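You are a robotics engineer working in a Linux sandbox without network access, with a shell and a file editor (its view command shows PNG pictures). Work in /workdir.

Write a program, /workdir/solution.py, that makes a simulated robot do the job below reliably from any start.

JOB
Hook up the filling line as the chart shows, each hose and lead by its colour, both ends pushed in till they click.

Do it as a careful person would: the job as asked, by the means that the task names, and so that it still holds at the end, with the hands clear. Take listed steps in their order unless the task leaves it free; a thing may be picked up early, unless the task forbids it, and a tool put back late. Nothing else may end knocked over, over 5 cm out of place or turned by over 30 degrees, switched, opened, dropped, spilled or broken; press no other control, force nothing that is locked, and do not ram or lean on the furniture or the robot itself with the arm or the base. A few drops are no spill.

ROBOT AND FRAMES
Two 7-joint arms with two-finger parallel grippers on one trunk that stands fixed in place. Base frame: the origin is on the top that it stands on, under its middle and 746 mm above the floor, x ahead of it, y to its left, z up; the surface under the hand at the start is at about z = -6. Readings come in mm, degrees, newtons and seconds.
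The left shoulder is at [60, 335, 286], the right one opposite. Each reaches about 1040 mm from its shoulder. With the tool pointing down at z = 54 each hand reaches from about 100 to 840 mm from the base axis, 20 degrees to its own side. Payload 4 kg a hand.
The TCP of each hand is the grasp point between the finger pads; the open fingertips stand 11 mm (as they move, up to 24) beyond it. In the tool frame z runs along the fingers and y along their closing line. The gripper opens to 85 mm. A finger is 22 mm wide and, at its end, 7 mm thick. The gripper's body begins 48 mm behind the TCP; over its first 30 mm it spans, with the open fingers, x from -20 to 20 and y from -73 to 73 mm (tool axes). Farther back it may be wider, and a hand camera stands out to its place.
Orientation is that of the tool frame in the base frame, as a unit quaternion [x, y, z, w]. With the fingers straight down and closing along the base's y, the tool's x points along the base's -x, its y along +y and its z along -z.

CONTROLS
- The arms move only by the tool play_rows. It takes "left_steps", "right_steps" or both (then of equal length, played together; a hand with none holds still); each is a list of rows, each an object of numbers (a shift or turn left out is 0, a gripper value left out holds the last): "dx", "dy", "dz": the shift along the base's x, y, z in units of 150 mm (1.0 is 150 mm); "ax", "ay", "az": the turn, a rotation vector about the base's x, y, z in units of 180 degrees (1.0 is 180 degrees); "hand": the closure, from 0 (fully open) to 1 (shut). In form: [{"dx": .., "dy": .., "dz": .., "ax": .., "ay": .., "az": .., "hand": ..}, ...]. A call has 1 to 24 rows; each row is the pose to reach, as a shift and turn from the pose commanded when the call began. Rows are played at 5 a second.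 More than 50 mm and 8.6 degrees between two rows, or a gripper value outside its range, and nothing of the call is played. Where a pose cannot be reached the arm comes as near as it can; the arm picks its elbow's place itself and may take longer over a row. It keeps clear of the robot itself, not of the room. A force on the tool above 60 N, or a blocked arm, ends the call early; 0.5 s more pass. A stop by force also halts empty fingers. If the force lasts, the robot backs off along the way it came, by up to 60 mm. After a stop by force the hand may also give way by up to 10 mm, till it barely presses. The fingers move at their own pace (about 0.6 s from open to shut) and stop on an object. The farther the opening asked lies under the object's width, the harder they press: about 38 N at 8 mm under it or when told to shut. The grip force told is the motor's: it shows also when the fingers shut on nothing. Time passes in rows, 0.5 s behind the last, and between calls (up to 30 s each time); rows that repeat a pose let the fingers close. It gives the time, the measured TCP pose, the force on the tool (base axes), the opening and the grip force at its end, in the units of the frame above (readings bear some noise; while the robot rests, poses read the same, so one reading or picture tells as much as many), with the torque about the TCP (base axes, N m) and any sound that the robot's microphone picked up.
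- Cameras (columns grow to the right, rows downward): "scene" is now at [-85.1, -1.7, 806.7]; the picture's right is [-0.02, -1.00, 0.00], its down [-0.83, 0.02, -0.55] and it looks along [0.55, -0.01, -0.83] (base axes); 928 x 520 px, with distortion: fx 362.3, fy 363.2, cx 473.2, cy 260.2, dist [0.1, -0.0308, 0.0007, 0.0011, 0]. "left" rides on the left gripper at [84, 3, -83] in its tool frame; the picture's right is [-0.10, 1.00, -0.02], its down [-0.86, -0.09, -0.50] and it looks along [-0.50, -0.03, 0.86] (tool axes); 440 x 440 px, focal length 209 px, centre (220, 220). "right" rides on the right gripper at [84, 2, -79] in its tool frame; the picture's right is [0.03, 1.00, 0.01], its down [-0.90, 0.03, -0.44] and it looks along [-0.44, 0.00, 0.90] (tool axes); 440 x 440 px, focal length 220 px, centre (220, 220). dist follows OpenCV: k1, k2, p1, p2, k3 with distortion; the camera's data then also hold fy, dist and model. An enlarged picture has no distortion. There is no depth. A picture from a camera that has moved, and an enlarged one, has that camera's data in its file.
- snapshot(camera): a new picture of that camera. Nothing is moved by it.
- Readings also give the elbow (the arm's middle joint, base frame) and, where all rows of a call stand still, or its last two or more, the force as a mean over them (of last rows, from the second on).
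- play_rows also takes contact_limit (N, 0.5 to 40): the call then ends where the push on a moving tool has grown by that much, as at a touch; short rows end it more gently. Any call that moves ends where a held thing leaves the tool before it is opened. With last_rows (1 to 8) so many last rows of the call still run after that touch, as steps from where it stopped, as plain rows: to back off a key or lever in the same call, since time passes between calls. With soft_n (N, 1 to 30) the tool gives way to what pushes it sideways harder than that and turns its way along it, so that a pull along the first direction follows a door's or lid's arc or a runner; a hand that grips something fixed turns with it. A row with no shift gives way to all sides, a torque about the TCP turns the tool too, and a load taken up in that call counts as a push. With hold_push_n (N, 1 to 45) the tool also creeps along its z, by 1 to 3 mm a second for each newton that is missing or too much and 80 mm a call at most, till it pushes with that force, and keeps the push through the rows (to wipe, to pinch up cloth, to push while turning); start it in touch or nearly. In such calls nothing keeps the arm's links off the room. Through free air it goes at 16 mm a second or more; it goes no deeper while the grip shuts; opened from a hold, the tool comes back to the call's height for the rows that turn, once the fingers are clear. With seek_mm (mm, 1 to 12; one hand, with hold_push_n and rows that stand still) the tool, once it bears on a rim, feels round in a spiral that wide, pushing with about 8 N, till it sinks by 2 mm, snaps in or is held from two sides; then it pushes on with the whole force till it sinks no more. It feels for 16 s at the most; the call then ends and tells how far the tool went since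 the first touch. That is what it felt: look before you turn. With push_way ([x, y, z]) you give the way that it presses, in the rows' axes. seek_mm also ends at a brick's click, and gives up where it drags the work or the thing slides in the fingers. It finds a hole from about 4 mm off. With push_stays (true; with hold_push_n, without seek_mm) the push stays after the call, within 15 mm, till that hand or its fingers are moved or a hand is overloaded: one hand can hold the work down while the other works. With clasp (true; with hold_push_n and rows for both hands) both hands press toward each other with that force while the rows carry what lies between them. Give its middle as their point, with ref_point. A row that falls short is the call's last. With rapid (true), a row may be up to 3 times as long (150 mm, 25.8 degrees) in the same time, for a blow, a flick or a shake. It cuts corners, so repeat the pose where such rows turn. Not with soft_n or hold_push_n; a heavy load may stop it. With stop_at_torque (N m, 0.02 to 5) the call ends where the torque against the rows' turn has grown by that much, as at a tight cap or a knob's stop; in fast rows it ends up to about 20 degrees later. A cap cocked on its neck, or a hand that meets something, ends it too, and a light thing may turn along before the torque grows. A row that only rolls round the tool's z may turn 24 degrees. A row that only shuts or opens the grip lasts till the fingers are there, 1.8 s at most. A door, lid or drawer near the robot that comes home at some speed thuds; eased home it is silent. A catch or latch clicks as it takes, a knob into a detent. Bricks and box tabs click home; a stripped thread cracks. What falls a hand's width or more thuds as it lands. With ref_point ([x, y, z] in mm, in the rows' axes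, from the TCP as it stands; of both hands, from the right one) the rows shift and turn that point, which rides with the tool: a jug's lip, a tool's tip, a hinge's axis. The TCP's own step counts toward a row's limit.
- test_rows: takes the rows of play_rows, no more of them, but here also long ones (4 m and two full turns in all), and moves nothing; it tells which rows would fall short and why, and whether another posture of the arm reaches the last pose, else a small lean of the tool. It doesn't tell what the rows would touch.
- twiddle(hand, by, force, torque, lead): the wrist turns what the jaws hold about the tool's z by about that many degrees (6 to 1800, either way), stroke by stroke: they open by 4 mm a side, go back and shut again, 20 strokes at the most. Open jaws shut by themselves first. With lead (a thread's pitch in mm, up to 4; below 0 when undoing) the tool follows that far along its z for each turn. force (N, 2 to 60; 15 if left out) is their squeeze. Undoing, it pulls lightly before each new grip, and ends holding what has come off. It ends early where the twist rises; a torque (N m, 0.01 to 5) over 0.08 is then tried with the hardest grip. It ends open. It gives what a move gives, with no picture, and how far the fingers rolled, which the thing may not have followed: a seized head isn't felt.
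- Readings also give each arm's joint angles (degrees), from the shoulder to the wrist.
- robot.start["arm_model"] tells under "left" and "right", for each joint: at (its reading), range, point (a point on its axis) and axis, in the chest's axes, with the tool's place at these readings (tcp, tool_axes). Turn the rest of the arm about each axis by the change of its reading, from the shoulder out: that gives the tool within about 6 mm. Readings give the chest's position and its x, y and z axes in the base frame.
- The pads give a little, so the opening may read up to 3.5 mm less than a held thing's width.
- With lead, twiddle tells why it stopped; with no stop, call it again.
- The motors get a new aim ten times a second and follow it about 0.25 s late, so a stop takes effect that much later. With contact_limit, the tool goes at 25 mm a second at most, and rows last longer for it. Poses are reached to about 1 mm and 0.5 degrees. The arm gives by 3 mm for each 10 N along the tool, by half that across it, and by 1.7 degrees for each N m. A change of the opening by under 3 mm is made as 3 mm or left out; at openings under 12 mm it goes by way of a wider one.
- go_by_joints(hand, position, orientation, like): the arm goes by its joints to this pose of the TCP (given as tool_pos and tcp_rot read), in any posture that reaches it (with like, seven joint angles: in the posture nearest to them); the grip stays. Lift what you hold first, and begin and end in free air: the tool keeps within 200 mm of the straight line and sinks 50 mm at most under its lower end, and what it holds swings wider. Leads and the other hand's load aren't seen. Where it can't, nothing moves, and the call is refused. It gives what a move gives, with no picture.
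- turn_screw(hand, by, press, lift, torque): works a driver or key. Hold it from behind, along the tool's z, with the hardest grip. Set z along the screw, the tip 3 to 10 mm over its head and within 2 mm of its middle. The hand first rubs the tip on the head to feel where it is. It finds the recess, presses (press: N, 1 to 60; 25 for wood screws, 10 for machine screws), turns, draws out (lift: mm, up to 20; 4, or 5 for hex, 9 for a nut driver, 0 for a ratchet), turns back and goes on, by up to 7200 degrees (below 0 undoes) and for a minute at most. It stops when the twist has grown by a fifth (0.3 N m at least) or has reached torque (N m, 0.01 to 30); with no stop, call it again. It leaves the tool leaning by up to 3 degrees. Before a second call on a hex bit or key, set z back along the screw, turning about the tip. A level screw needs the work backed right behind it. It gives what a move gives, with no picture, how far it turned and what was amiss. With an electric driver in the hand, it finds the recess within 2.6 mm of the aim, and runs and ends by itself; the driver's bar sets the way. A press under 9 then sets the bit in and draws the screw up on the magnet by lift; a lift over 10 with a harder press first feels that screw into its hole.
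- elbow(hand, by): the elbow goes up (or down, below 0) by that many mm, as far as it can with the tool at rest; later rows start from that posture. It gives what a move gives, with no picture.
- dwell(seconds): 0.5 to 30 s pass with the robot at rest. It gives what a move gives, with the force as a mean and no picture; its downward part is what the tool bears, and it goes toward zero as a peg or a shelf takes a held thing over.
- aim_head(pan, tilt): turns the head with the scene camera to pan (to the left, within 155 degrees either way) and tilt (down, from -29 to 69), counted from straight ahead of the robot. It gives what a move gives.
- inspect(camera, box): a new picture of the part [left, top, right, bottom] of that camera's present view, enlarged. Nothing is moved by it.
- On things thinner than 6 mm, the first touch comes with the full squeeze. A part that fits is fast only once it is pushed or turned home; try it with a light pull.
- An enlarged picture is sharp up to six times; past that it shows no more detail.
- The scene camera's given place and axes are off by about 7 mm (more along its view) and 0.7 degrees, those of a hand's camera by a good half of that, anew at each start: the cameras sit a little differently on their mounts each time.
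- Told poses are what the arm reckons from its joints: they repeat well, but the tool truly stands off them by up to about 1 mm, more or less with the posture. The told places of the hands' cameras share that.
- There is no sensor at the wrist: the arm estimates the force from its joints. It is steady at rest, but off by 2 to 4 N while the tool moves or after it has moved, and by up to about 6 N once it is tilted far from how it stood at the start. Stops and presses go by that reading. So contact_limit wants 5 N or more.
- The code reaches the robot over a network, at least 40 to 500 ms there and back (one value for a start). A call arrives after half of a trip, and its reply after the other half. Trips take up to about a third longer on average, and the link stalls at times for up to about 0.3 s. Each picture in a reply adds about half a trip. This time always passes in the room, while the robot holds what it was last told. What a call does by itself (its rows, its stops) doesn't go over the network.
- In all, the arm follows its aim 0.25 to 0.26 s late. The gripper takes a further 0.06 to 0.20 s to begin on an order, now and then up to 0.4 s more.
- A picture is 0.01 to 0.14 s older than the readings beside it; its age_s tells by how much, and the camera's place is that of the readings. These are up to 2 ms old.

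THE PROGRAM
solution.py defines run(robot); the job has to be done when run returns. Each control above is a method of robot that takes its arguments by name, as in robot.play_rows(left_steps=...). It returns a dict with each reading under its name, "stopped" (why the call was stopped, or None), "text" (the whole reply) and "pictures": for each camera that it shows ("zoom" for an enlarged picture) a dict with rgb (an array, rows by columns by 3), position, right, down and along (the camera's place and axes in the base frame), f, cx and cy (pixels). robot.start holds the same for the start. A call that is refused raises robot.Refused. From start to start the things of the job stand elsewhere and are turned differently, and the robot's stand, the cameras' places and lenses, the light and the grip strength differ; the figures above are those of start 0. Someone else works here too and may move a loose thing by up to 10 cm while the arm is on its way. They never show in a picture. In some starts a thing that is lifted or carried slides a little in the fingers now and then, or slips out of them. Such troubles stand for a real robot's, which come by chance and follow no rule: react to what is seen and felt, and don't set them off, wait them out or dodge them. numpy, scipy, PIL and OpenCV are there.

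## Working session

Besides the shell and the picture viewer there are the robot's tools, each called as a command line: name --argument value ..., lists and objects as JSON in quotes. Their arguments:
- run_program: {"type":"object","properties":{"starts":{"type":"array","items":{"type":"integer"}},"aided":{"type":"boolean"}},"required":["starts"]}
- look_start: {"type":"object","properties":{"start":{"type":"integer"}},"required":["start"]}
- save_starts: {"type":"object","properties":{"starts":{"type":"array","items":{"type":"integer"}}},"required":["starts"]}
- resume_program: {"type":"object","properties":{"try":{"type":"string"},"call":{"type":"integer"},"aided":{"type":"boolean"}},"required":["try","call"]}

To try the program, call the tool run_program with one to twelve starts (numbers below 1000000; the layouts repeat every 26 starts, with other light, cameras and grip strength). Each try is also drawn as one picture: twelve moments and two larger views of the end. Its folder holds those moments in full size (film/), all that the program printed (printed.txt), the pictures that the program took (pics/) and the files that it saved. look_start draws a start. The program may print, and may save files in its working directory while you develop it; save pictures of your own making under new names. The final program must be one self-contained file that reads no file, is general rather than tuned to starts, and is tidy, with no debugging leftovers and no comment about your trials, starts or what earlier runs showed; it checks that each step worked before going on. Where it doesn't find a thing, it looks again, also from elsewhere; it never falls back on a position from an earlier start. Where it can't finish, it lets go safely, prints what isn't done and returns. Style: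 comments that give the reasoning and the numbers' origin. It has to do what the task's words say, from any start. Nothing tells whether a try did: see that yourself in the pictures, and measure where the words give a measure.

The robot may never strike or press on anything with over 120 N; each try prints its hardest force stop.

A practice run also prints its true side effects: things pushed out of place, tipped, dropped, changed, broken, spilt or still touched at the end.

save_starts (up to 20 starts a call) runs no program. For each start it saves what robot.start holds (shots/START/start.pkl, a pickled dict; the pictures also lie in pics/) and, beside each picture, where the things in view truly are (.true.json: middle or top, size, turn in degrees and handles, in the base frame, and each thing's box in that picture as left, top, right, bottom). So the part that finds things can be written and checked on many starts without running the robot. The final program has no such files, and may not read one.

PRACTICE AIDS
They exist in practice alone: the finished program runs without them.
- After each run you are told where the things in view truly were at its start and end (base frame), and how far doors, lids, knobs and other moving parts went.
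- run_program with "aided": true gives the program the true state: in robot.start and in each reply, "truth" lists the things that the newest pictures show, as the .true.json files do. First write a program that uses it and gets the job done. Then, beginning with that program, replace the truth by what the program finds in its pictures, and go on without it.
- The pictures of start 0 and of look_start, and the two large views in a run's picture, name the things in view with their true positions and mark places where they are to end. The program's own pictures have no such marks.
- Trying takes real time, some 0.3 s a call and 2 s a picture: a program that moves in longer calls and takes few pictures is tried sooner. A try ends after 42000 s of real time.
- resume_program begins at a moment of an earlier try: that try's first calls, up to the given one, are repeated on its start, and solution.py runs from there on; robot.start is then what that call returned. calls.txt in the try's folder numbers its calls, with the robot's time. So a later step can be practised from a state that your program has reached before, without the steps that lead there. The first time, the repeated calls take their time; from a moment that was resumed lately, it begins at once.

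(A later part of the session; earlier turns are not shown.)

```bash
cd /workdir && wc -l src/*.py && cat src/j_plug.py
```

```text
   107 src/a_head.py
    55 src/b_view.py
    78 src/c_line.py
   468 src/d_kin.py
   157 src/e_survey.py
    45 src/f_chart.py
   144 src/g_cords.py
   209 src/h_fit.py
   174 src/i_move.py
   133 src/j_plug.py
   426 src/k_job.py
  1996 total
# ------------------------------------------------------------ taking a plug and pushing it home

def slide_along(arm, colour, hold, plug):
    """Slide the open fingers to their place beside a plug. The cord that they shove off may take
    the plug along, so they look and follow it. Gives the hold as it then is."""
    for _ in range(4):
        if not arm.glide(hold.grasp, limit=10) and length(arm.pose.pos - hold.grasp.pos) > 4:
            break
        now = measure_lying(arm, colour, plug, 28)
        if now is None:
            break
        hold, plug = hold._replace(handle=now @ plug.inverse() @ hold.handle), now
        off = arm.pose.pos - hold.grasp.pos
        if abs(off @ plug.ahead) < 2.5 and off[2] < 2:
            return hold
    raise Trouble(f"the fingers did not get beside the {colour} plug")


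def approach(arm, home, axis, distance):
    """Come along the axis to that distance from the tool's pose home. Friction in the joints leaves
    the tool up to 1 mm off its aim, by the way it moves, so the aim is mended while moving forward."""
    lack, twist = np.zeros(3), np.eye(3)
    for more in (9, 5, 2.5, 0):
        goal = home.shifted(-(distance + more) * axis)
        if not arm.glide(Pose(goal.pos + lack, twist @ goal.rot), limit=8):
            return False
        lack = lack + 0.8 * (goal.pos - arm.pose.pos)
        twist = turn(0.7 * turn_vector(goal.rot @ arm.pose.rot.T)) @ twist
    return True


def push(arm, home, axis, overrun, mouth=np.inf):
    """Push along the axis toward the tool's pose home, in short steps, till it clicks, the force is
    at its limit, the tool is past home by overrun or it is held up that far before home as the
    socket's mouth is. Then take the force off. Gives whether it clicked and the greatest force."""
    rig = arm.rig
    heard, idle, centre, hardest, surge = len(rig.heard), arm.force, arm.pose.pos, 0.0, 0.0
    slack = Pose(arm.aim.pos - arm.pose.pos, arm.aim.rot @ arm.pose.rot.T)
    # The joints give under load, and so the aim has to lead off the axis for the push to be straight.
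    jacobian = arm.kin.jacobian(arm.joints)
    give = (jacobian.T * JOINT_GIVE @ jacobian)[:, :3] * np.repeat([1000, np.degrees(1)], 3)[:, None]
    log = [(arm.aim.pos, arm.aim.rot, arm.pose.pos, arm.pose.rot, arm.force, arm._read("wrist_torque"), arm.joints)]; PUSHES.append((arm.name, home.pos, axis, log)); txt = []  #dev

    def ahead(step):
        return Pose(arm.aim.pos + step[:3], turn(step[3:]) @ arm.aim.rot)

    for _ in range(30):
        force, depth = idle - arm.force, (arm.pose.pos - home.pos) @ axis
        along = force @ axis
        hardest = max(hardest, along + surge)
        txt.append("%.1f:%.0f" % (depth, along) + ("+%.0f" % surge) * bool(surge) + "!" * ("snap" in rig.heard[heard:]))  #dev
        if along + surge > (HARDEST_PUSH if depth > -mouth else 13) or depth > overrun:
            break
        # It may click up to 2 mm before its shoulder bears; a moderate push closes that gap.
        if "snap" in rig.heard[heard:] and (depth > -1 or along > 22 or surge):
            break
        # The hole centres the plug while the push is light. A hard one would buckle it out of line, so
        # the tool is then kept there. It also yields to a side force beyond the reading's error of 2 to 4 N.
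        centre = arm.pose.pos if hardest < 10 else centre
        drift, aside = (v - (v @ axis) * axis for v in (arm.pose.pos - centre, force))
        mend = np.r_[-ramp(length(drift), 0.4, 1.4) * drift, 0.5 * turn_vector(home.rot @ arm.pose.rot.T)]
        mend -= 0.5 * ramp(length(aside), 1.5, 5) * give @ aside
        if length(arm.aim.pos - arm.pose.pos) < 28:
            loaded = ramp(along, 1, 6)
            stroke = [ahead(mend + 3 * ((1 - loaded) * np.r_[axis, 0, 0, 0] + loaded * give @ axis / (axis @ give[:3] @ axis)))]
        else:
            # Stretched far, the arm is too soft to hold more at rest: with its aim 35 mm ahead it
            # counts as blocked. The rest of the force is given as a stroke that swells and ebbs.
            surge += 5
            stroke = [ahead(mend + surge * give @ axis)] * 4 + [ahead(mend)]
        if not arm.glide(*stroke, step=5):
            break
        log.append((arm.aim.pos, arm.aim.rot, arm.pose.pos, arm.pose.rot, arm.force, arm._read("wrist_torque"), arm.joints))  #dev
    print("  push cap %.0f" % arm.kin.strength(arm.joints, axis), ((log[0][2] - home.pos) @ rig.line.rot)[1:].round(1), " ".join(txt), ((arm.pose.pos - home.pos) @ rig.line.rot)[1:].round(1))  #dev
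    arm.glide(Pose(arm.pose.pos + slack.pos, slack.rot @ arm.pose.rot), step=8)
    return "snap" in rig.heard[heard:], min(hardest, arm.kin.strength(arm.joints, axis) + 3)


def lined_up(tool, plug, socket):
    """The tool's pose that puts the plug it holds home in the socket, turned as little as may be."""
    twist = Rot.align_vectors([socket.ahead], [plug.ahead])[0].as_matrix()
    return Pose(socket.pos + twist @ (tool.pos - plug.pos), twist @ tool.rot)


def insert(arm, colour, k, socket, held):
    """Put the plug, which is held before the socket, into it. held is the plug's pose in the
    tool's frame. Gives whether it clicked; if not, it is at least so far in that it stays."""
    rig, shape, axis = arm.rig, SHAPES[colour], socket.ahead
    # The camera looks from behind and above, so a miss is most likely one in height.
    for aside, higher in ((0, 0), (0, 1.3), (0, -1.3), (0, 2.6), (0, -2.6), (1.3, 0), (-1.3, 0)):
        plug = arm.pose @ held
        view = rig.look(arm.name, [plug.out([-TAIL, 0, 0]), socket.pos], 10)
        plug = measure_held(Edges(view, rig.line, plug.pos), colour, plug)
        if plug is None or abs(arm.gap - 2 * shape.body) > 2.5:
            raise Trouble(f"the {colour} plug is no longer properly in the fingers")
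        view.hidden[:] = 0  # the hole shows in the narrow slot between the fingers
        hole = find_socket(view, rig.line, socket.pos, SOCKETS[k].hole, 6.5, SOCKETS[k].hole + 2)
        print("  hole", None if hole is None else socket.into(hole))  #dev
        mouth = Pose(socket.pos if hole is None else hole, socket.rot) @ Pose([0, aside, higher + 0.4])
        home, held = lined_up(arm.pose, plug, mouth), arm.pose.inverse() @ plug
        if not arm.plan([home.shifted(-30 * axis), home.shifted(-4 * axis)], arm.gap, from_here=True):
            raise Trouble(f"the {colour} plug has shifted too far in the fingers")
        if not approach(arm, home, axis, shape.nose + 3):
            raise Trouble(f"something is in the way before {SOCKETS[k].label}")
        clicked, _ = push(arm, home, axis, 2.5, shape.nose - 0.8)
        if abs(arm.gap - 2 * shape.body) > 2.5:
            raise Trouble(f"the {colour} plug slipped out of the fingers at {SOCKETS[k].label}")
        if clicked:
            return True
        seated = measure_seated(arm, colour, mouth)
        if seated is not None and seated.pos[0] > 4 - shape.nose:
            return False
        arm.glide(home.shifted(-34 * axis), step=5)
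    raise Trouble(f"the {colour} plug does not go into {SOCKETS[k].label}")


def press_home(arm, colour, socket, grip):
    """Push a plug that sits part way in by its shoulder, where the fingers can't slide. They begin
    open, beside its neck, and first set it straight: cocked, it jams. Gives the force that it is
    known to have borne: the hardest if it clicked."""
    home = socket @ Pose([5 - BODY - 0.5, 0, 0]) @ grip
    seated = measure_seated(arm, colour, socket)
    if seated is None:
        return 0.0
    off = seated.out([-BODY, 0, 0]) + (BODY - 0.5, 0, 0)
    arm.settle(home.shifted(socket.rot @ off), limit=8)
    arm.set_gap(0)
    arm.settle(home.shifted(off[0] * socket.ahead))
    clicked, force = push(arm, home, socket.ahead, 6)
    arm.set_gap(2 * SHAPES[colour].body + 10)
    return HARDEST_PUSH if clicked else force
```

```bash
cd /workdir && cat src/k_job.py
```

```text
# -------------------------------------------------------------------------------------- the job

class Job:
    def __init__(self, robot):
        self.rig = Rig(robot)
        self.arms = list(self.rig.arms.values())
        self.survey = Survey(self.rig)
        self.wiring = None
        self.head_error = np.zeros(3)
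        self.loose = []  # the newest sightings of loose plugs
        self.last_seen = {}  # colour: where its other end was
        self.visited = []  # (colour, place, whether a plug was there) of each attempt
        self.snags = []  # where the fingers came down in vain since they last took something
        self.attempts = {colour: 0 for colour in COLOURS}  # since one of its ends last went in
        self.lost = {colour: 0 for colour in COLOURS}  # how often a search for it found nothing
        self.doubtful = set()  # the sockets that have to be looked at before anything else is done
        self.pops = 0

    # --- getting to know the place

    def park(self, but=None):
        for arm in self.arms:
            if arm is not but:
                arm.park()

    def look_at(self, target, distance, headings=range(0, 360, 45), leans=(-15, 5, 25, 45)):
        """Bring the hand that gets there most easily to see the target, from as steep as it can and
        best within a right angle of the first heading."""
        best = None
        for arm, heading, (rank, lean) in itertools.product(self.arms, headings, enumerate(leans)):
            tool = viewing_pose(arm, target, self.rig.line.heading + heading, lean, distance)
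            sight = np.linspace(tool.out(arm.mount.pos), target, 12)[:-2]
            if self.rig.room_distance(sight).min() > 0 and all(
                    to_segment(sight, a, b).min() > r for a, b, r in MAST + arm.capsules()[:2] + arm.other.capsules()[:2]):
                plan, dislike = arm.plan([tool], arm.gap), 2 * rank + 12 * (abs(wrap(heading - headings[0])) > 100)
                if plan and (best is None or plan[0] + dislike < best[0]):
                    best = (plan[0] + dislike, arm, tool)
        if best is None:
            return self.look_at(target, distance + 100, headings, leans) if distance < 450 else None
        self.park(but=best[1])
        best[1].rise()
        return best[1] if best[1].go(best[2]) else None

    def find_devices(self):
        rig = self.rig
        rig.line = find_line(rig.head)
        for arm in self.arms:
            arm.set_gap(TRAVEL_GAP)
        self.park()
        for pan in (0.0, -35.0, 35.0, -70.0, 70.0):
            rig.call("aim_head", pan=pan, tilt=55.0)
            by_head = rig.line = find_line(rig.look("scene"))
            if by_head is not None:
                break
        else:
            raise Trouble("the row of devices is not in sight")
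        for arm in self.arms:
            self.survey.measure(arm)
            arm.park()
        # The hands have now placed the row exactly; that tells how far the head's camera is off.
        middle = SOCKET_PLACES.mean(0)
        true, ray = rig.line.out(middle) - rig.head.pose.pos, by_head.out(middle) - rig.head.pose.pos
        self.head_error = true - ray * true[2] / ray[2]
        save_survey(rig)  #dev

    def find_wiring(self):
        rig = self.rig
        corners = chart_grid(rig.line)[[0, 0, -1, -1], [0, -1, 0, -1]]
        self.wiring = read_chart(rig.look("scene", corners), rig.line)
        for distance in (330, 400, 280):
            if self.wiring is None:
                arm = self.look_at(rig.line.out([140, -290, 290]), distance, (0, -25, 25), (55, 40))
                self.wiring = arm and read_chart(rig.look(arm.name, corners), rig.line)
        if self.wiring is None:
            raise Trouble("the chart can't be read")

    # --- choosing the next plug

    def open_sockets(self, colour):
        return [k for k in self.wiring[colour] if k not in self.rig.plugged]

    def map_of(self, views, slack=2.0):
        return BenchMap(self.rig, views, slack, [self.colour_of(k) for k in self.rig.plugged], self.snags)

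    def take_in(self, bench):
        """Put what a new map shows in place of older sightings there."""
        wanted = [colour for colour in COLOURS if self.open_sockets(colour)]
        # Once a search has failed, fainter sightings count too. The end that is in its socket doesn't.
        new = [seen for colour in wanted for seen in bench.plugs(colour, 0.25 if self.lost[colour] else 0.45) if all(
            to_segment(self.survey.socket(k).out([-20, 0, 0]), bench.eye, seen.pose.pos) > 25
            for k in self.wiring[colour] if k in self.rig.plugged)]
        around = lattice(np.eye(3)[:2], (-50, -15, 20), (-20, 20))
        self.loose = new + [old for old in self.loose if old.colour in wanted and not bench.shows(old.pose.out(around))
                            and all(seen.colour != old.colour or length(seen.pose.pos - old.pose.pos) > 40 for seen in new)]
        return new

    def overview(self):
        self.park()
        views = [self.rig.look("scene", self.rig.line.out(lattice(np.eye(3)[:2], (0, -420), ends)), 10)
                 for ends in ((250, -330), (-300, -880))]
        for view in views:
            view.pose = view.pose.shifted(self.head_error)
        bench = self.map_of(views, slack=4)
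        self.take_in(bench)
        save_map(bench, self.loose)  #dev
        return bench

    def search(self, colour):
        """Look with the hands for a plug that the head doesn't see, first where its cord led."""
        line = self.rig.line
        places = list(line.out(lattice(np.eye(3)[:2], (-80, -290), np.linspace(100, -820, 5))))
        if colour in self.last_seen:
            places = [self.last_seen[colour]] + sorted(places, key=lambda place: length(place - self.last_seen[colour]))
        anchor = self.anchor(colour)
        for place in places:
            arm = (anchor is None or length(place - anchor) < SHAPES[colour].reach + 100) and self.look_at(place, 280)
            if arm:
                bench = self.map_of([self.rig.look(arm.name)])
                if any(seen.colour == colour and self.is_real(seen) for seen in self.take_in(bench)):
                    return bench
        self.lost[colour] += 1
        raise Trouble(f"a {colour} plug is not to be found")

    def visits(self, seen):
        """For each earlier attempt at a sighting's place: whether a plug was there."""
        return [there for colour, place, there in self.visited if colour == seen.colour and length(place - seen.pose.pos) < 25]

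    def is_real(self, seen):
        """A faint sighting that came to nothing twice is no plug."""
        return self.visits(seen).count(False) < (4 if seen.score > 0.7 else 2)

    def anchor(self, colour):
        """Where the cord bends off behind its plug that is in a socket; None while both ends are loose."""
        fast = [k for k in self.wiring[colour] if k in self.rig.plugged]
        return self.survey.socket(fast[0]).out(KNEE) if fast else None

    def destination(self, seen):
        """A plug's socket, and the turn toward it that leaves the cord in a plain bow, without a
        loop: clockwise for its left end, the other way for its right end."""
        line, anchor = self.rig.line, self.anchor(seen.colour)
        root = seen.path[-1] if anchor is None else anchor
        chord = (bearing(seen.pose.pos - root) - line.heading) % 360
        k = self.open_sockets(seen.colour)[0 if chord < 180 else -1]
        heading = chord + wrap(seen.pose.heading - line.heading - chord)
        return k, (0 if k == self.wiring[seen.colour][0] else 360) - heading

    def in_bow(self, colour, point):
        """Whether that cord, once hooked up, hangs over or round this point."""
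        x, y, _ = self.rig.line.into(point)
        left, right = (SOCKETS[k].y for k in self.wiring[colour])
        return x > -BOW and right - 30 < y < left + 30

    def fences_in(self, colour, seen):
        """Whether that cord's bow parts a plug from its socket, so that the two cords would link."""
        return self.in_bow(colour, seen.pose.pos) and not self.in_bow(colour, self.survey.socket(self.destination(seen)[0]).pos)

    def traps(self, seen):
        """The hooked-up cords from under which a plug should be drawn first. That is tried twice."""
        return [colour for colour in seen.under if self.attempts[seen.colour] < 2
                and not self.open_sockets(colour) and self.fences_in(colour, seen)]

    def next_colour(self):
        """Finish a cord that is begun. Else take one that lies on top, that will hang over no loose
        plug and that is near the devices, for it is then drawn across no other."""
        wanted = [colour for colour in COLOURS if self.open_sockets(colour)]
        sure = [seen for seen in self.loose if seen.score > 0.6]
        under = {(seen.colour, other) for seen in sure for other in seen.under}

        def cost(colour):
            return (-10 * (self.anchor(colour) is not None) + 2.5 * max(self.attempts[colour] - 3, 0) + 15 * self.lost[colour]
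                    + 4 * any((colour, other) in under and (other, colour) not in under for other in wanted)
                    + 2 * sum(int(self.in_bow(colour, seen.pose.pos)) + self.fences_in(colour, seen)
                              for seen in sure if seen.colour != colour)
                    - np.mean([self.rig.line.into(seen.path)[:, 0].mean() for seen in sure if seen.colour == colour] or [-500]) / 100)

        return min(wanted, key=cost)

    def hookup_move(self, bench, seen):
        """How to hook a plug up as it lies. After a failure only a bare landing will do, after three none."""
        turn_of = len(self.visits(seen)) % 4
        places = landings(bench, seen.colour, seen.pose, SHAPES[seen.colour].body, turn_of == 0) if turn_of < 3 else []
        return plan_hookup(self.rig, seen.colour, seen.pose, places, *self.destination(seen), self.anchor(seen.colour))

    def other_end(self, seen):
        """Where the cord's other plug will lie once this one is in its socket."""
        shape, socket = SHAPES[seen.colour], self.survey.socket(self.destination(seen)[0])
        onward = unit(seen.path[-1] - seen.path[max(len(seen.path) - 8, 0)])
        place = seen.path[-1] + onward * (shape.reach + TAIL - 5 * len(seen.path))
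        root = socket.out([-70, 0, -SOCKET_HEIGHT])
        if length(place - root) < shape.reach:
            return Pose.aimed(place, bearing(onward))
        return Pose.aimed(root + unit(place - root) * shape.reach, bearing(place - root))

    def next_plug(self):
        bench = self.overview()
        colour = self.next_colour()
        if not any(seen.colour == colour and self.is_real(seen) for seen in self.loose):
            bench = self.search(colour)
        ranked = []
        for seen in self.loose:
            if seen.colour == colour and self.is_real(seen):
                move = self.hookup_move(bench, seen)
                cost = (20 if move is None else move.cost) + 30 * ramp(seen.score, 0.75, 0.45) + 10 * len(self.visits(seen))
                cost -= 30 * bool(self.traps(seen))
                if self.anchor(colour) is None:
                    other_socket = sum(self.wiring[colour]) - self.destination(seen)[0]
                    cost += 2 * awkwardness(self.rig, bench, colour, self.other_end(seen), other_socket)
                ranked.append((cost, seen, move))
        print("NEXT", colour, [(round(c), self.rig.line.into(s.pose.pos)[:2].round().tolist(), m and m.arm.name) for c, s, m in ranked], "call", len(REC.log) - 1)  #dev
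        return min(ranked, key=lambda entry: entry[0])[1:]

    # --- handling a plug

    def go_over(self, move):
        self.park(but=move.arm)
        if abs(move.arm.joints - move.posture).max() > 6:
            move.arm.travel(move.posture, move.hold.over(LOOK))

    def examine(self, seen, move):
        """Look at a plug from close by. Gives a map of its surroundings and a new, exact sighting."""
        for _ in range(3):
            if move is not None:
                self.go_over(move)
            facing = seen.pose.heading - self.rig.line.heading  # faced the other way, the fingers hide its cord
            arm = move.arm if move is not None else self.look_at(seen.pose.pos, 230, facing + np.arange(0, 360, 45))
            if arm is None:
                break
            bench = self.map_of([self.rig.look(arm.name)])
            near = [new for new in self.take_in(bench) if new.colour == seen.colour and length(new.pose.pos - seen.pose.pos) < 140]
            save_map(bench, near)  #dev
            before, seen = seen, min(near, key=lambda new: length(new.pose.pos - seen.pose.pos) - 100 * new.score, default=seen)
            in_view = length(seen.pose.pos - before.pose.pos) < 50
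            # Its outline may show a plug where its colour doesn't.
            plug = measure_lying(arm, seen.colour, seen.pose, 8 if near else 18) if in_view else None
            if plug is not None:
                return bench, seen._replace(pose=plug)
            if not near:
                break
            move = None
        raise Trouble(f"the {seen.colour} plug is not where it was seen")

    def take(self, move, seen):
        """Take a plug, after a last look, or its cord. Gives the handle's pose in the tool's frame."""
        arm, hold, colour = move.arm, move.hold, seen.colour
        self.go_over(move)
        self.snags.append(((hold.handle @ PINCH).out([hold.slide, 0, 0]), hold.opening))
        if not arm.glide(hold.over(80), gap=hold.opening) or not arm.glide(hold.over(HOVER), limit=8):
            raise Trouble(f"the hand met something over the {colour} cord")
        if hold.radius == SHAPES[colour].body:
            plug = measure_lying(arm, colour, seen.pose)
            if plug is None:
                raise Trouble(f"the {colour} plug has moved")
            hold = hold._replace(handle=plug @ seen.pose.inverse() @ hold.handle)
        if not arm.glide(hold.over(18), hold.over(0), limit=6):
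            arm.glide(hold.over(0), limit=8)  # so light a touch may be only the reading's error
        if arm.pose.pos[2] > hold.grasp.pos[2] + 2.5:
            raise Trouble(f"a finger came down on something beside the {colour} cord")
        if hold.slide:
            hold = slide_along(arm, colour, hold, plug)
        tilt = abs(hold.grasp.rot[2, 1])
        if tilt > 0.2:  # so slanted, the pads get past the plug's middle only with one finger on the bench
            arm.set_gap(2 * hold.radius + 3)
            arm.glide(arm.aim.shifted(8 * tilt * arm.aim.rot[:, 2]), limit=8)
        held = arm.pose.inverse() @ hold.handle
        arm.set_gap(0)
        print("  took", arm.name, "gap", arm.gap, "grip", arm._read("grip_force"), "off", hold.handle.into(arm.pose.pos) - hold.handle.into(hold.grasp.pos))  #dev
        # A plug reads its own width; a soft cord reads less, down to nothing.
        least = -1.8 if hold.radius == SHAPES[colour].body else -4.5
        if hold.opening < SWEEP and not least < arm.gap - 2 * hold.radius < min(1.8, hold.radius / 4):
            raise Trouble(f"the fingers did not close on the {colour} cord alone")
        self.snags.clear()
        # The closing fingers centre the plug and set it straight between them.
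        ahead = unit(held.ahead * (1, 0, 1))
        return Pose(held.pos * (1, 0, 1), np.array([ahead, (0, 1, 0), np.cross(ahead, (0, 1, 0))]).T)

    def tow_move(self, bench, seen, traps):
        rng = self.rig.rng if self.attempts[seen.colour] > 2 else None
        among_bows = any(not self.open_sockets(colour) and self.in_bow(colour, seen.pose.pos) for colour in COLOURS)
        return plan_tow(self.rig, bench, seen, *self.destination(seen), self.anchor(seen.colour), among_bows, traps, rng)

    def tow(self, seen, move):
        if move is None:
            raise Trouble(f"no hand can get at the {seen.colour} plug")
        print("  TOW", move.arm.name, "r", move.hold.radius, describe(move, self.rig), self.traps(seen))  #dev
        self.take(move, seen)
        self.loose = [other for other in self.loose if other.colour != seen.colour or length(other.pose.pos - seen.pose.pos) > 40]
        self.last_seen[seen.colour] = move.hold.way[-1].pos
        move.arm.glide(*move.hold.tools, limit=10)

    def hook_up(self, seen, move):
        arm, hold, colour, k = move.arm, move.hold, seen.colour, self.destination(seen)[0]
        socket = self.survey.socket(k)
        print("  HOOK", arm.name, SOCKETS[k].label, "swing", round(self.destination(seen)[1]), describe(move, self.rig))  #dev
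        held = self.take(move, seen)
        if self.anchor(colour) is None:
            self.last_seen[colour] = self.other_end(seen).pos
        self.loose = [other for other in self.loose if other.colour != colour]
        # A plug that is home holds about 30 N, so a cord that catches stops the arm well before.
        arrived = arm.glide(*hold.tools[:-3], limit=12)
        if arrived:
            arm.brace(hold.tools[-3:], USUAL_PUSH * socket.ahead)
        if not arrived or not arm.glide(*hold.tools[-3:-1], limit=12):
            raise Trouble(f"the {colour} cord caught, or its plug slipped out, on the way")
        self.doubtful.add(k)  # if the fingers lose the plug now, it may fall or stay in the socket
        clicked = insert(arm, colour, k, socket, held)
        self.rig.plugged[k] = False
        arm.set_gap(2 * hold.radius + 10)
        self.judge(arm, colour, k, HARDEST_PUSH if clicked else 0.0)

    def judge(self, arm, colour, k, force):
        """Note what a hand sees in a socket after a push with that force: nothing, a plug that stands
        out, or one that is home. Short of its click it stands out by only 3 mm, and the camera errs
        by up to 2, so no plug counts as home that hasn't clicked or borne the hardest push."""
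        socket = self.survey.socket(k)
        self.doubtful.discard(k)
        firm, seated = force > HARDEST_PUSH - 4, measure_seated(arm, colour, socket)
        if seated is not None:
            self.rig.plugged[k] = firm and seated.pos[0] > -2.5
        elif find_socket(self.rig.look(arm.name, socket.pos, 20), self.rig.line, socket.pos, SOCKETS[k].hole, 5) is not None:
            self.rig.plugged.pop(k, None)
        else:
            self.rig.plugged[k] = firm
        print("  JUDGE", SOCKETS[k].label, self.rig.plugged.get(k))  #dev

    def colour_of(self, k):
        return next(colour for colour in COLOURS if k in self.wiring[colour])

    def push_again(self, k):
        """Go back to a plug that sits in its socket but isn't home."""
        colour, socket = self.colour_of(k), self.survey.socket(k)
        radius = SHAPES[colour].body
        del self.rig.plugged[k]  # so that it is no obstacle to the hand
        try:
            neck = socket @ Pose([-BODY, 0, 0])
            grips = [(lean / 5 + abs(roll) / 7, Pose.aimed([0, 0, 0], 0, 0, roll) @ grip_frame(radius, lean, 0, 0))
                     for lean in (10, 20) for roll in (0, -15, 15, -30, 30)]
            move = cheapest_move(self.arms, [(penalty, Hold(neck, radius, grip, 2 * radius + 10, 0, [neck @ Pose([10, 0, 0])]))
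                                             for penalty, grip in grips], HARDEST_PUSH * socket.ahead)
            if move is None:
                raise Trouble(f"no hand reaches {SOCKETS[k].label}")
            print("  AGAIN", move.arm.name, SOCKETS[k].label, describe(move, self.rig))  #dev
            self.go_over(move)
            if not move.arm.glide(move.hold.over(HOVER), move.hold.grasp, gap=move.hold.opening, limit=8):
                raise Trouble(f"the hand met something at {SOCKETS[k].label}")
            force = press_home(move.arm, colour, socket, move.hold.grip)
        finally:
            self.rig.plugged[k] = False
        self.judge(move.arm, colour, k, force)

    def check_sockets(self, numbers):
        for k in sorted(numbers):
            arm = self.look_at(self.survey.socket(k).out([-15, 0, 0]), 200, (0, -25, 25, -50, 50), (10, 20, 35))
            self.doubtful.discard(k)
            if arm is not None:
                self.judge(arm, self.colour_of(k), k, HARDEST_PUSH if self.rig.plugged.get(k) else 0.0)

    def clear_hands(self):
        """Lay down whatever a hand still holds, let go and lift the hands off the work."""
        line = self.rig.line
        for arm in self.arms:
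            if 2 < arm.gap < 19:
                tips = line.into(arm.pose.out([0, 0, fingertip(arm.gap)]))
                if tips[2] > 25:
                    arm.glide(arm.aim.shifted(min(-120 - tips[0], 0) * line.ahead), limit=10)
                if tips[2] > 8:
                    arm.glide(arm.aim.shifted((5 - tips[2]) * UP), limit=6)
            if arm.gap < 19:
                arm.set_gap(24)
            arm.rise()

    def work_on_next_plug(self):
        (seen, move), bench = self.next_plug(), None
        try:
            bench, seen = self.examine(seen, move)
            freeing = self.traps(seen) and self.tow_move(bench, seen, self.traps(seen))
            hookup = not freeing and self.hookup_move(bench, seen)
            if hookup:
                self.hook_up(seen, hookup)
            else:
                self.tow(seen, freeing or self.tow_move(bench, seen, []))
        finally:
            self.attempts[seen.colour] += 1
            self.visited.append((seen.colour, seen.pose.pos, bench is not None))
        if hookup:
            self.attempts[seen.colour] = 0

    def unfinished(self):
        return [k for k in range(len(SOCKETS)) if not self.rig.plugged.get(k)]

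    def work(self):
        self.find_devices()
        self.find_wiring()
        pushes = [0] * len(SOCKETS)
        for _ in range(60):  # twelve plugs, and room for mishaps
            half_in = [k for k, home in self.rig.plugged.items() if not home and pushes[k] < 3]
            if self.rig.heard.count("pop") > self.pops:  # a plug has come out somewhere
                self.pops = self.rig.heard.count("pop")
                self.doubtful.update(self.rig.plugged)
            try:
                if self.doubtful:
                    self.check_sockets(self.doubtful)
                elif half_in:
                    pushes[half_in[0]] += 1
                    self.push_again(half_in[0])
                elif any(self.open_sockets(colour) and self.lost[colour] < 3 for colour in COLOURS):
                    self.work_on_next_plug()
                else:
                    before = dict(self.rig.plugged)
                    self.check_sockets(range(len(SOCKETS)))
                    if self.rig.plugged == before:
                        return
            except (Trouble, self.rig.robot.Refused) as trouble:
                print(f"Trying again, since {trouble}.")
            self.clear_hands()


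def run(robot):
    job = Job(robot)
    for step in (job.work, job.clear_hands, job.park):
        try:
            step()
        except (Trouble, robot.Refused) as trouble:
            print(f"Stopped, since {trouble}.")
    final_picture(job)  #dev
    missing = [SOCKETS[k].label for k in job.unfinished()]
    print(f"Not done: {', '.join(missing)}." if missing else "All twelve ends are home as the chart shows.")
```

```bash
cd /workdir && cat src/a_head.py src/b_view.py src/c_line.py
```

```text
"""Hook up the filling line as its chart shows.

The head camera finds the row of devices and the loose cords. The hand cameras read the chart
and measure the sockets. Each plug is then measured from close by, taken by its body, carried to
its socket, measured again in the fingers and pushed straight in till it clicks.

Lengths are in mm, angles in degrees, forces in newtons, all in the base frame unless told.
"""
import itertools
from collections import namedtuple

import cv2
import numpy as np
from scipy import ndimage
from scipy.optimize import least_squares, minimize
from scipy.spatial.transform import Rotation as Rot

HANDS = ("left", "right")
UP = np.array([0.0, 0.0, 1.0])
COLOURS = ("red", "yellow", "blue", "green", "white", "black")


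class Trouble(Exception):
    """A step did not work; the message says which."""


# ------------------------------------------------------------------------------ small geometry

def wrap(deg):
    return (deg + 180.0) % 360.0 - 180.0


def unit(v):
    v = np.asarray(v, float)
    return v / np.maximum(np.linalg.norm(v, axis=-1, keepdims=True), 1e-9)


def length(v):
    return np.linalg.norm(v, axis=-1)


def spin(axis, deg):
    """Rotation matrices (stacked like deg) about the axis 'x', 'y' or 'z'."""
    c, s = np.cos(np.radians(deg)), np.sin(np.radians(deg))
    i, j, k = {"x": (1, 2, 0), "y": (2, 0, 1), "z": (0, 1, 2)}[axis]
    m = np.zeros(np.shape(deg) + (3, 3))
    m[..., i, i] = m[..., j, j] = c
    m[..., j, i], m[..., i, j], m[..., k, k] = s, -s, 1.0
    return m


def turn(rotvec):
    return Rot.from_rotvec(rotvec, degrees=True).as_matrix()


def turn_vector(matrix):
    return Rot.from_matrix(matrix).as_rotvec(degrees=True)


def bearing(v):
    return float(np.degrees(np.arctan2(v[1], v[0])))


def lattice(ways, *spans):
    """All shifts that are made of one step from each span, along the matching way."""
    return np.array(list(itertools.product(*spans))) @ np.array(ways)


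class Pose:
    """A frame: its origin and its axes (the columns of rot). a @ b chains two of them."""

    def __init__(self, pos, rot=np.eye(3)):
        self.pos, self.rot = np.array(pos, float), np.array(rot, float)

    @classmethod
    def aimed(cls, pos, heading, rise=0.0, roll=0.0):
        """A frame whose x points to that heading and rises by that angle."""
        return cls(pos, spin("z", heading) @ spin("y", -rise) @ spin("x", roll))

    def __matmul__(self, other):
        return Pose(self.out(other.pos), self.rot @ other.rot)

    def inverse(self):
        return Pose(-self.pos @ self.rot, self.rot.T)

    def out(self, points):
        return np.asarray(points, float) @ self.rot.T + self.pos

    def into(self, points):
        return (np.asarray(points, float) - self.pos) @ self.rot

    def shifted(self, by):
        return Pose(self.pos + by, self.rot)

    @property
    def ahead(self):
        return self.rot[:, 0]

    @property
    def heading(self):
        return bearing(self.ahead)

    @property
    def rise(self):
        return float(np.degrees(np.arcsin(np.clip(self.rot[2, 0], -1, 1))))


# ------------------------------------------------------------------------------------ pictures

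class View:
    """A picture with its camera. The camera's frame has x right, y down and z along the view."""

    def __init__(self, picture):
        self.rgb = picture["rgb"]
        u, _, vt = np.linalg.svd(np.array([picture[k] for k in ("right", "down", "along")], float).T)
        self.told = self.pose = Pose(picture["position"], u @ vt)
        self.focal = np.array([picture["f"], picture.get("fy", picture["f"])], float)
        # The told centre counts from the picture's corner, the arrays from its first pixel's middle.
        self.centre = np.array([picture["cx"], picture["cy"]], float) - 0.5
        self.dist = np.array(picture.get("dist", np.zeros(5)), float)
        self.size = np.array(self.rgb.shape[1::-1])
        self.hidden = np.zeros(self.rgb.shape[:2], np.uint8)  # 1 where the robot itself shows

    def project(self, points):
        c = self.pose.into(points)
        xy = c[..., :2] / np.maximum(c[..., 2:], 1e-2)
        if self.dist.any():
            k1, k2, p1, p2, k3 = self.dist[:5]
            x, y = xy[..., 0], xy[..., 1]
            r2 = np.minimum(x * x + y * y, 3.0)  # the polynomial folds back outside the picture
            k = 1 + r2 * (k1 + r2 * (k2 + r2 * k3))
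            xy = np.stack([x * k + 2 * p1 * x * y + p2 * (r2 + 2 * x * x),
                           y * k + 2 * p2 * x * y + p1 * (r2 + 2 * y * y)], -1)
        return xy * self.focal + self.centre

    def pixels_per_mm(self, points):
        return self.focal[0] / np.maximum(self.pose.into(points)[..., 2], 1.0)

    def sample(self, points):
        """The colours at a grid of points in the room, and whether the picture shows each."""
        uv = np.clip(self.project(points), -10, 1e4).astype(np.float32)
        rgb = cv2.remap(self.rgb.astype(np.float32), uv, None, cv2.INTER_LINEAR, borderMode=cv2.BORDER_REPLICATE)
        return rgb, cv2.remap(self.hidden, uv, None, cv2.INTER_NEAREST, borderValue=1) == 0


def ramp(x, zero, one):
    return np.clip((x - zero) / (one - zero), 0.0, 1.0)


def tints(ratio, white=0.25):
    """How much each pixel looks like each colour (0 to 1), given as its ratio to the grey bench.
    Against the bench the cords' hues lie within 8 degrees of those below in any light, their
    saturation is over 0.4, black is under half as bright and white brighter by that share."""
    hue, sat, val = cv2.split(cv2.cvtColor(ratio.astype(np.float32), cv2.COLOR_RGB2HSV))
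    vivid = ramp(sat, 0.17, 0.33) * ramp(val, 0.3, 0.45)
    out = {name: vivid * ramp(abs(wrap(hue - middle)), width + 8, width)
           for name, middle, width in (("red", 3, 16), ("yellow", 46, 17), ("green", 135, 32), ("blue", 217, 25))}
    out["white"] = ramp(ratio.min(-1) - 1, 0.03 + white / 5, white) * ramp(sat, 0.3, 0.18)
    out["black"] = ramp(val, 0.7, 0.5) * ramp(sat, 0.4, 0.25)
    return out


# ---------------------------------------------------------------------------- the row of devices

# The line's frame: origin on the bench under the urn's socket, x into the devices, y to the left
# of one who faces them. These are the devices' own sizes, measured in pictures; they say where to
# look and what to keep clear of. Each socket's true place is measured before it is used.
# name: (left edge, right edge, depth, height, colour)
DEVICES = {
    "URN": (28, -28, 65, 80, "black"),
    "FILTER": (-75, -175, 96, 80, "blue"),
    "PUMP": (-190, -435, 118, 80, "white"),
    "NOZZLES": (-445, -548, 40, 80, "green"),
    "SWITCH": (-562, -627, 72, 80, "yellow"),
    "BATTERY": (-637, -707, 137, 90, "black"),
}
# Taller things as boxes (near, far, right, left, height): the pump's heads, the filter's cartridge,
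# the nozzles' stand, the start button and the chart.
TALL = [(30, 100, -340, -200, 110), (20, 80, -152, -98, 180), (55, 140, -540, -450, 165),
        (15, 55, -615, -575, 105), (150, 330, -550, -30, 420)]
URN_AXIS, URN_RADIUS, URN_HEIGHT = (110.0, 0.0), 78.0, 305.0
WALL = 330.0

# The sockets in the order of the chart and of the row: (label, place along the row, hole's radius).
Socket = namedtuple("Socket", "label y hole")
SOCKETS = [Socket("URN OUT", 0, 4.5), Socket("FILTER IN", -100, 4.5), Socket("FILTER OUT", -150, 4.5),
           Socket("PUMP IN", -220, 4.5), Socket("PUMP A", -265, 4.5), Socket("PUMP B", -310, 4.5),
           Socket("PUMP START", -360, 2.25), Socket("PUMP POWER", -405, 3.25),
           Socket("NOZZLES A", -475, 4.5), Socket("NOZZLES B", -520, 4.5),
           Socket("SWITCH START", -590, 2.25), Socket("BATTERY POWER", -665, 3.25)]
SOCKET_HEIGHT = 45.7
SOCKET_PLACES = np.array([(0.0, s.y, SOCKET_HEIGHT) for s in SOCKETS])


def distance_to_line(p):
    """From points in the line's frame to the nearest device, the chart or the wall."""
    x, y, z = p[..., 0], p[..., 1], p[..., 2]
    beside_urn = np.hypot(x - URN_AXIS[0], y - URN_AXIS[1]) - URN_RADIUS
    nearest = np.minimum(WALL - x, np.hypot(np.maximum(beside_urn, 0), np.maximum(z - URN_HEIGHT, 0)))
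    for near, far, right, left, height in TALL + [(0, d, r, l, h) for l, r, d, h, _ in DEVICES.values()]:
        nearest = np.minimum(nearest, np.sqrt((x - np.clip(x, near, far)) ** 2 + (y - np.clip(y, right, left)) ** 2
                                              + np.maximum(z - height, 0) ** 2))
    return nearest


def find_line(view):
    """The line's frame to about 20 mm, from the run of the devices' colours; None if not seen."""
    cell, top = 5.0, 80.0
    axis = np.arange(-1100, 1100, cell)
    x, y = np.meshgrid(axis, axis, indexing="ij")
    rgb, shown = view.sample(np.stack([x, y, np.full_like(x, top)], -1))
    bench = np.median(rgb[shown & (np.hypot(x, y) < 400)], axis=0)
    maps = {name: cv2.GaussianBlur(m * shown, (0, 0), 1.2) for name, m in tints(rgb / bench).items()}
    spots = [(colour, np.array([(d, a, z) for a in np.linspace(left - 6, right + 6, 7) for d, z in (
        (0, 4), (0, 30), (6, height), (depth - 16, height), (depth - 4, height))]))
             for left, right, depth, height, colour in DEVICES.values()]

    def match(origins, heading):
        shares = []
        for colour, spot in spots:
            ray = np.pad(origins, ((0, 0), (0, 1)))[:, None] + spot @ spin("z", heading).T - view.pose.pos
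            on_map = view.pose.pos[:2] + ray[..., :2] * (top - view.pose.pos[2]) / ray[..., 2:]
            shares.append(ndimage.map_coordinates(maps[colour], ((on_map - axis[0]) / cell).T, order=1).mean(0))
        return np.mean(shares, axis=0)

    # The filter is the only broad blue thing, so every heading is tried round such places.
    blue = np.argwhere(cv2.blur(maps["blue"], (5, 5))[::2, ::2] > 0.7) * 2 * cell + axis[0]
    if not len(blue):
        return None
    tries = []
    for heading in range(-180, 180, 2):
        origins = blue - spin("z", heading)[:2, :2] @ (12, -125)
        scores = match(origins, heading)
        tries.append((scores.max(), *origins[scores.argmax()], heading))
    first = np.array(max(tries)[1:])
    best = minimize(lambda p: -match(p[None, :2], p[2])[0], first, method="Nelder-Mead",
                    options={"initial_simplex": first + np.vstack([np.zeros(3), np.diag([10, 10, 2])])})
    return Pose.aimed([*best.x[:2], 0.0], best.x[2]) if -best.fun > 0.4 else None
```

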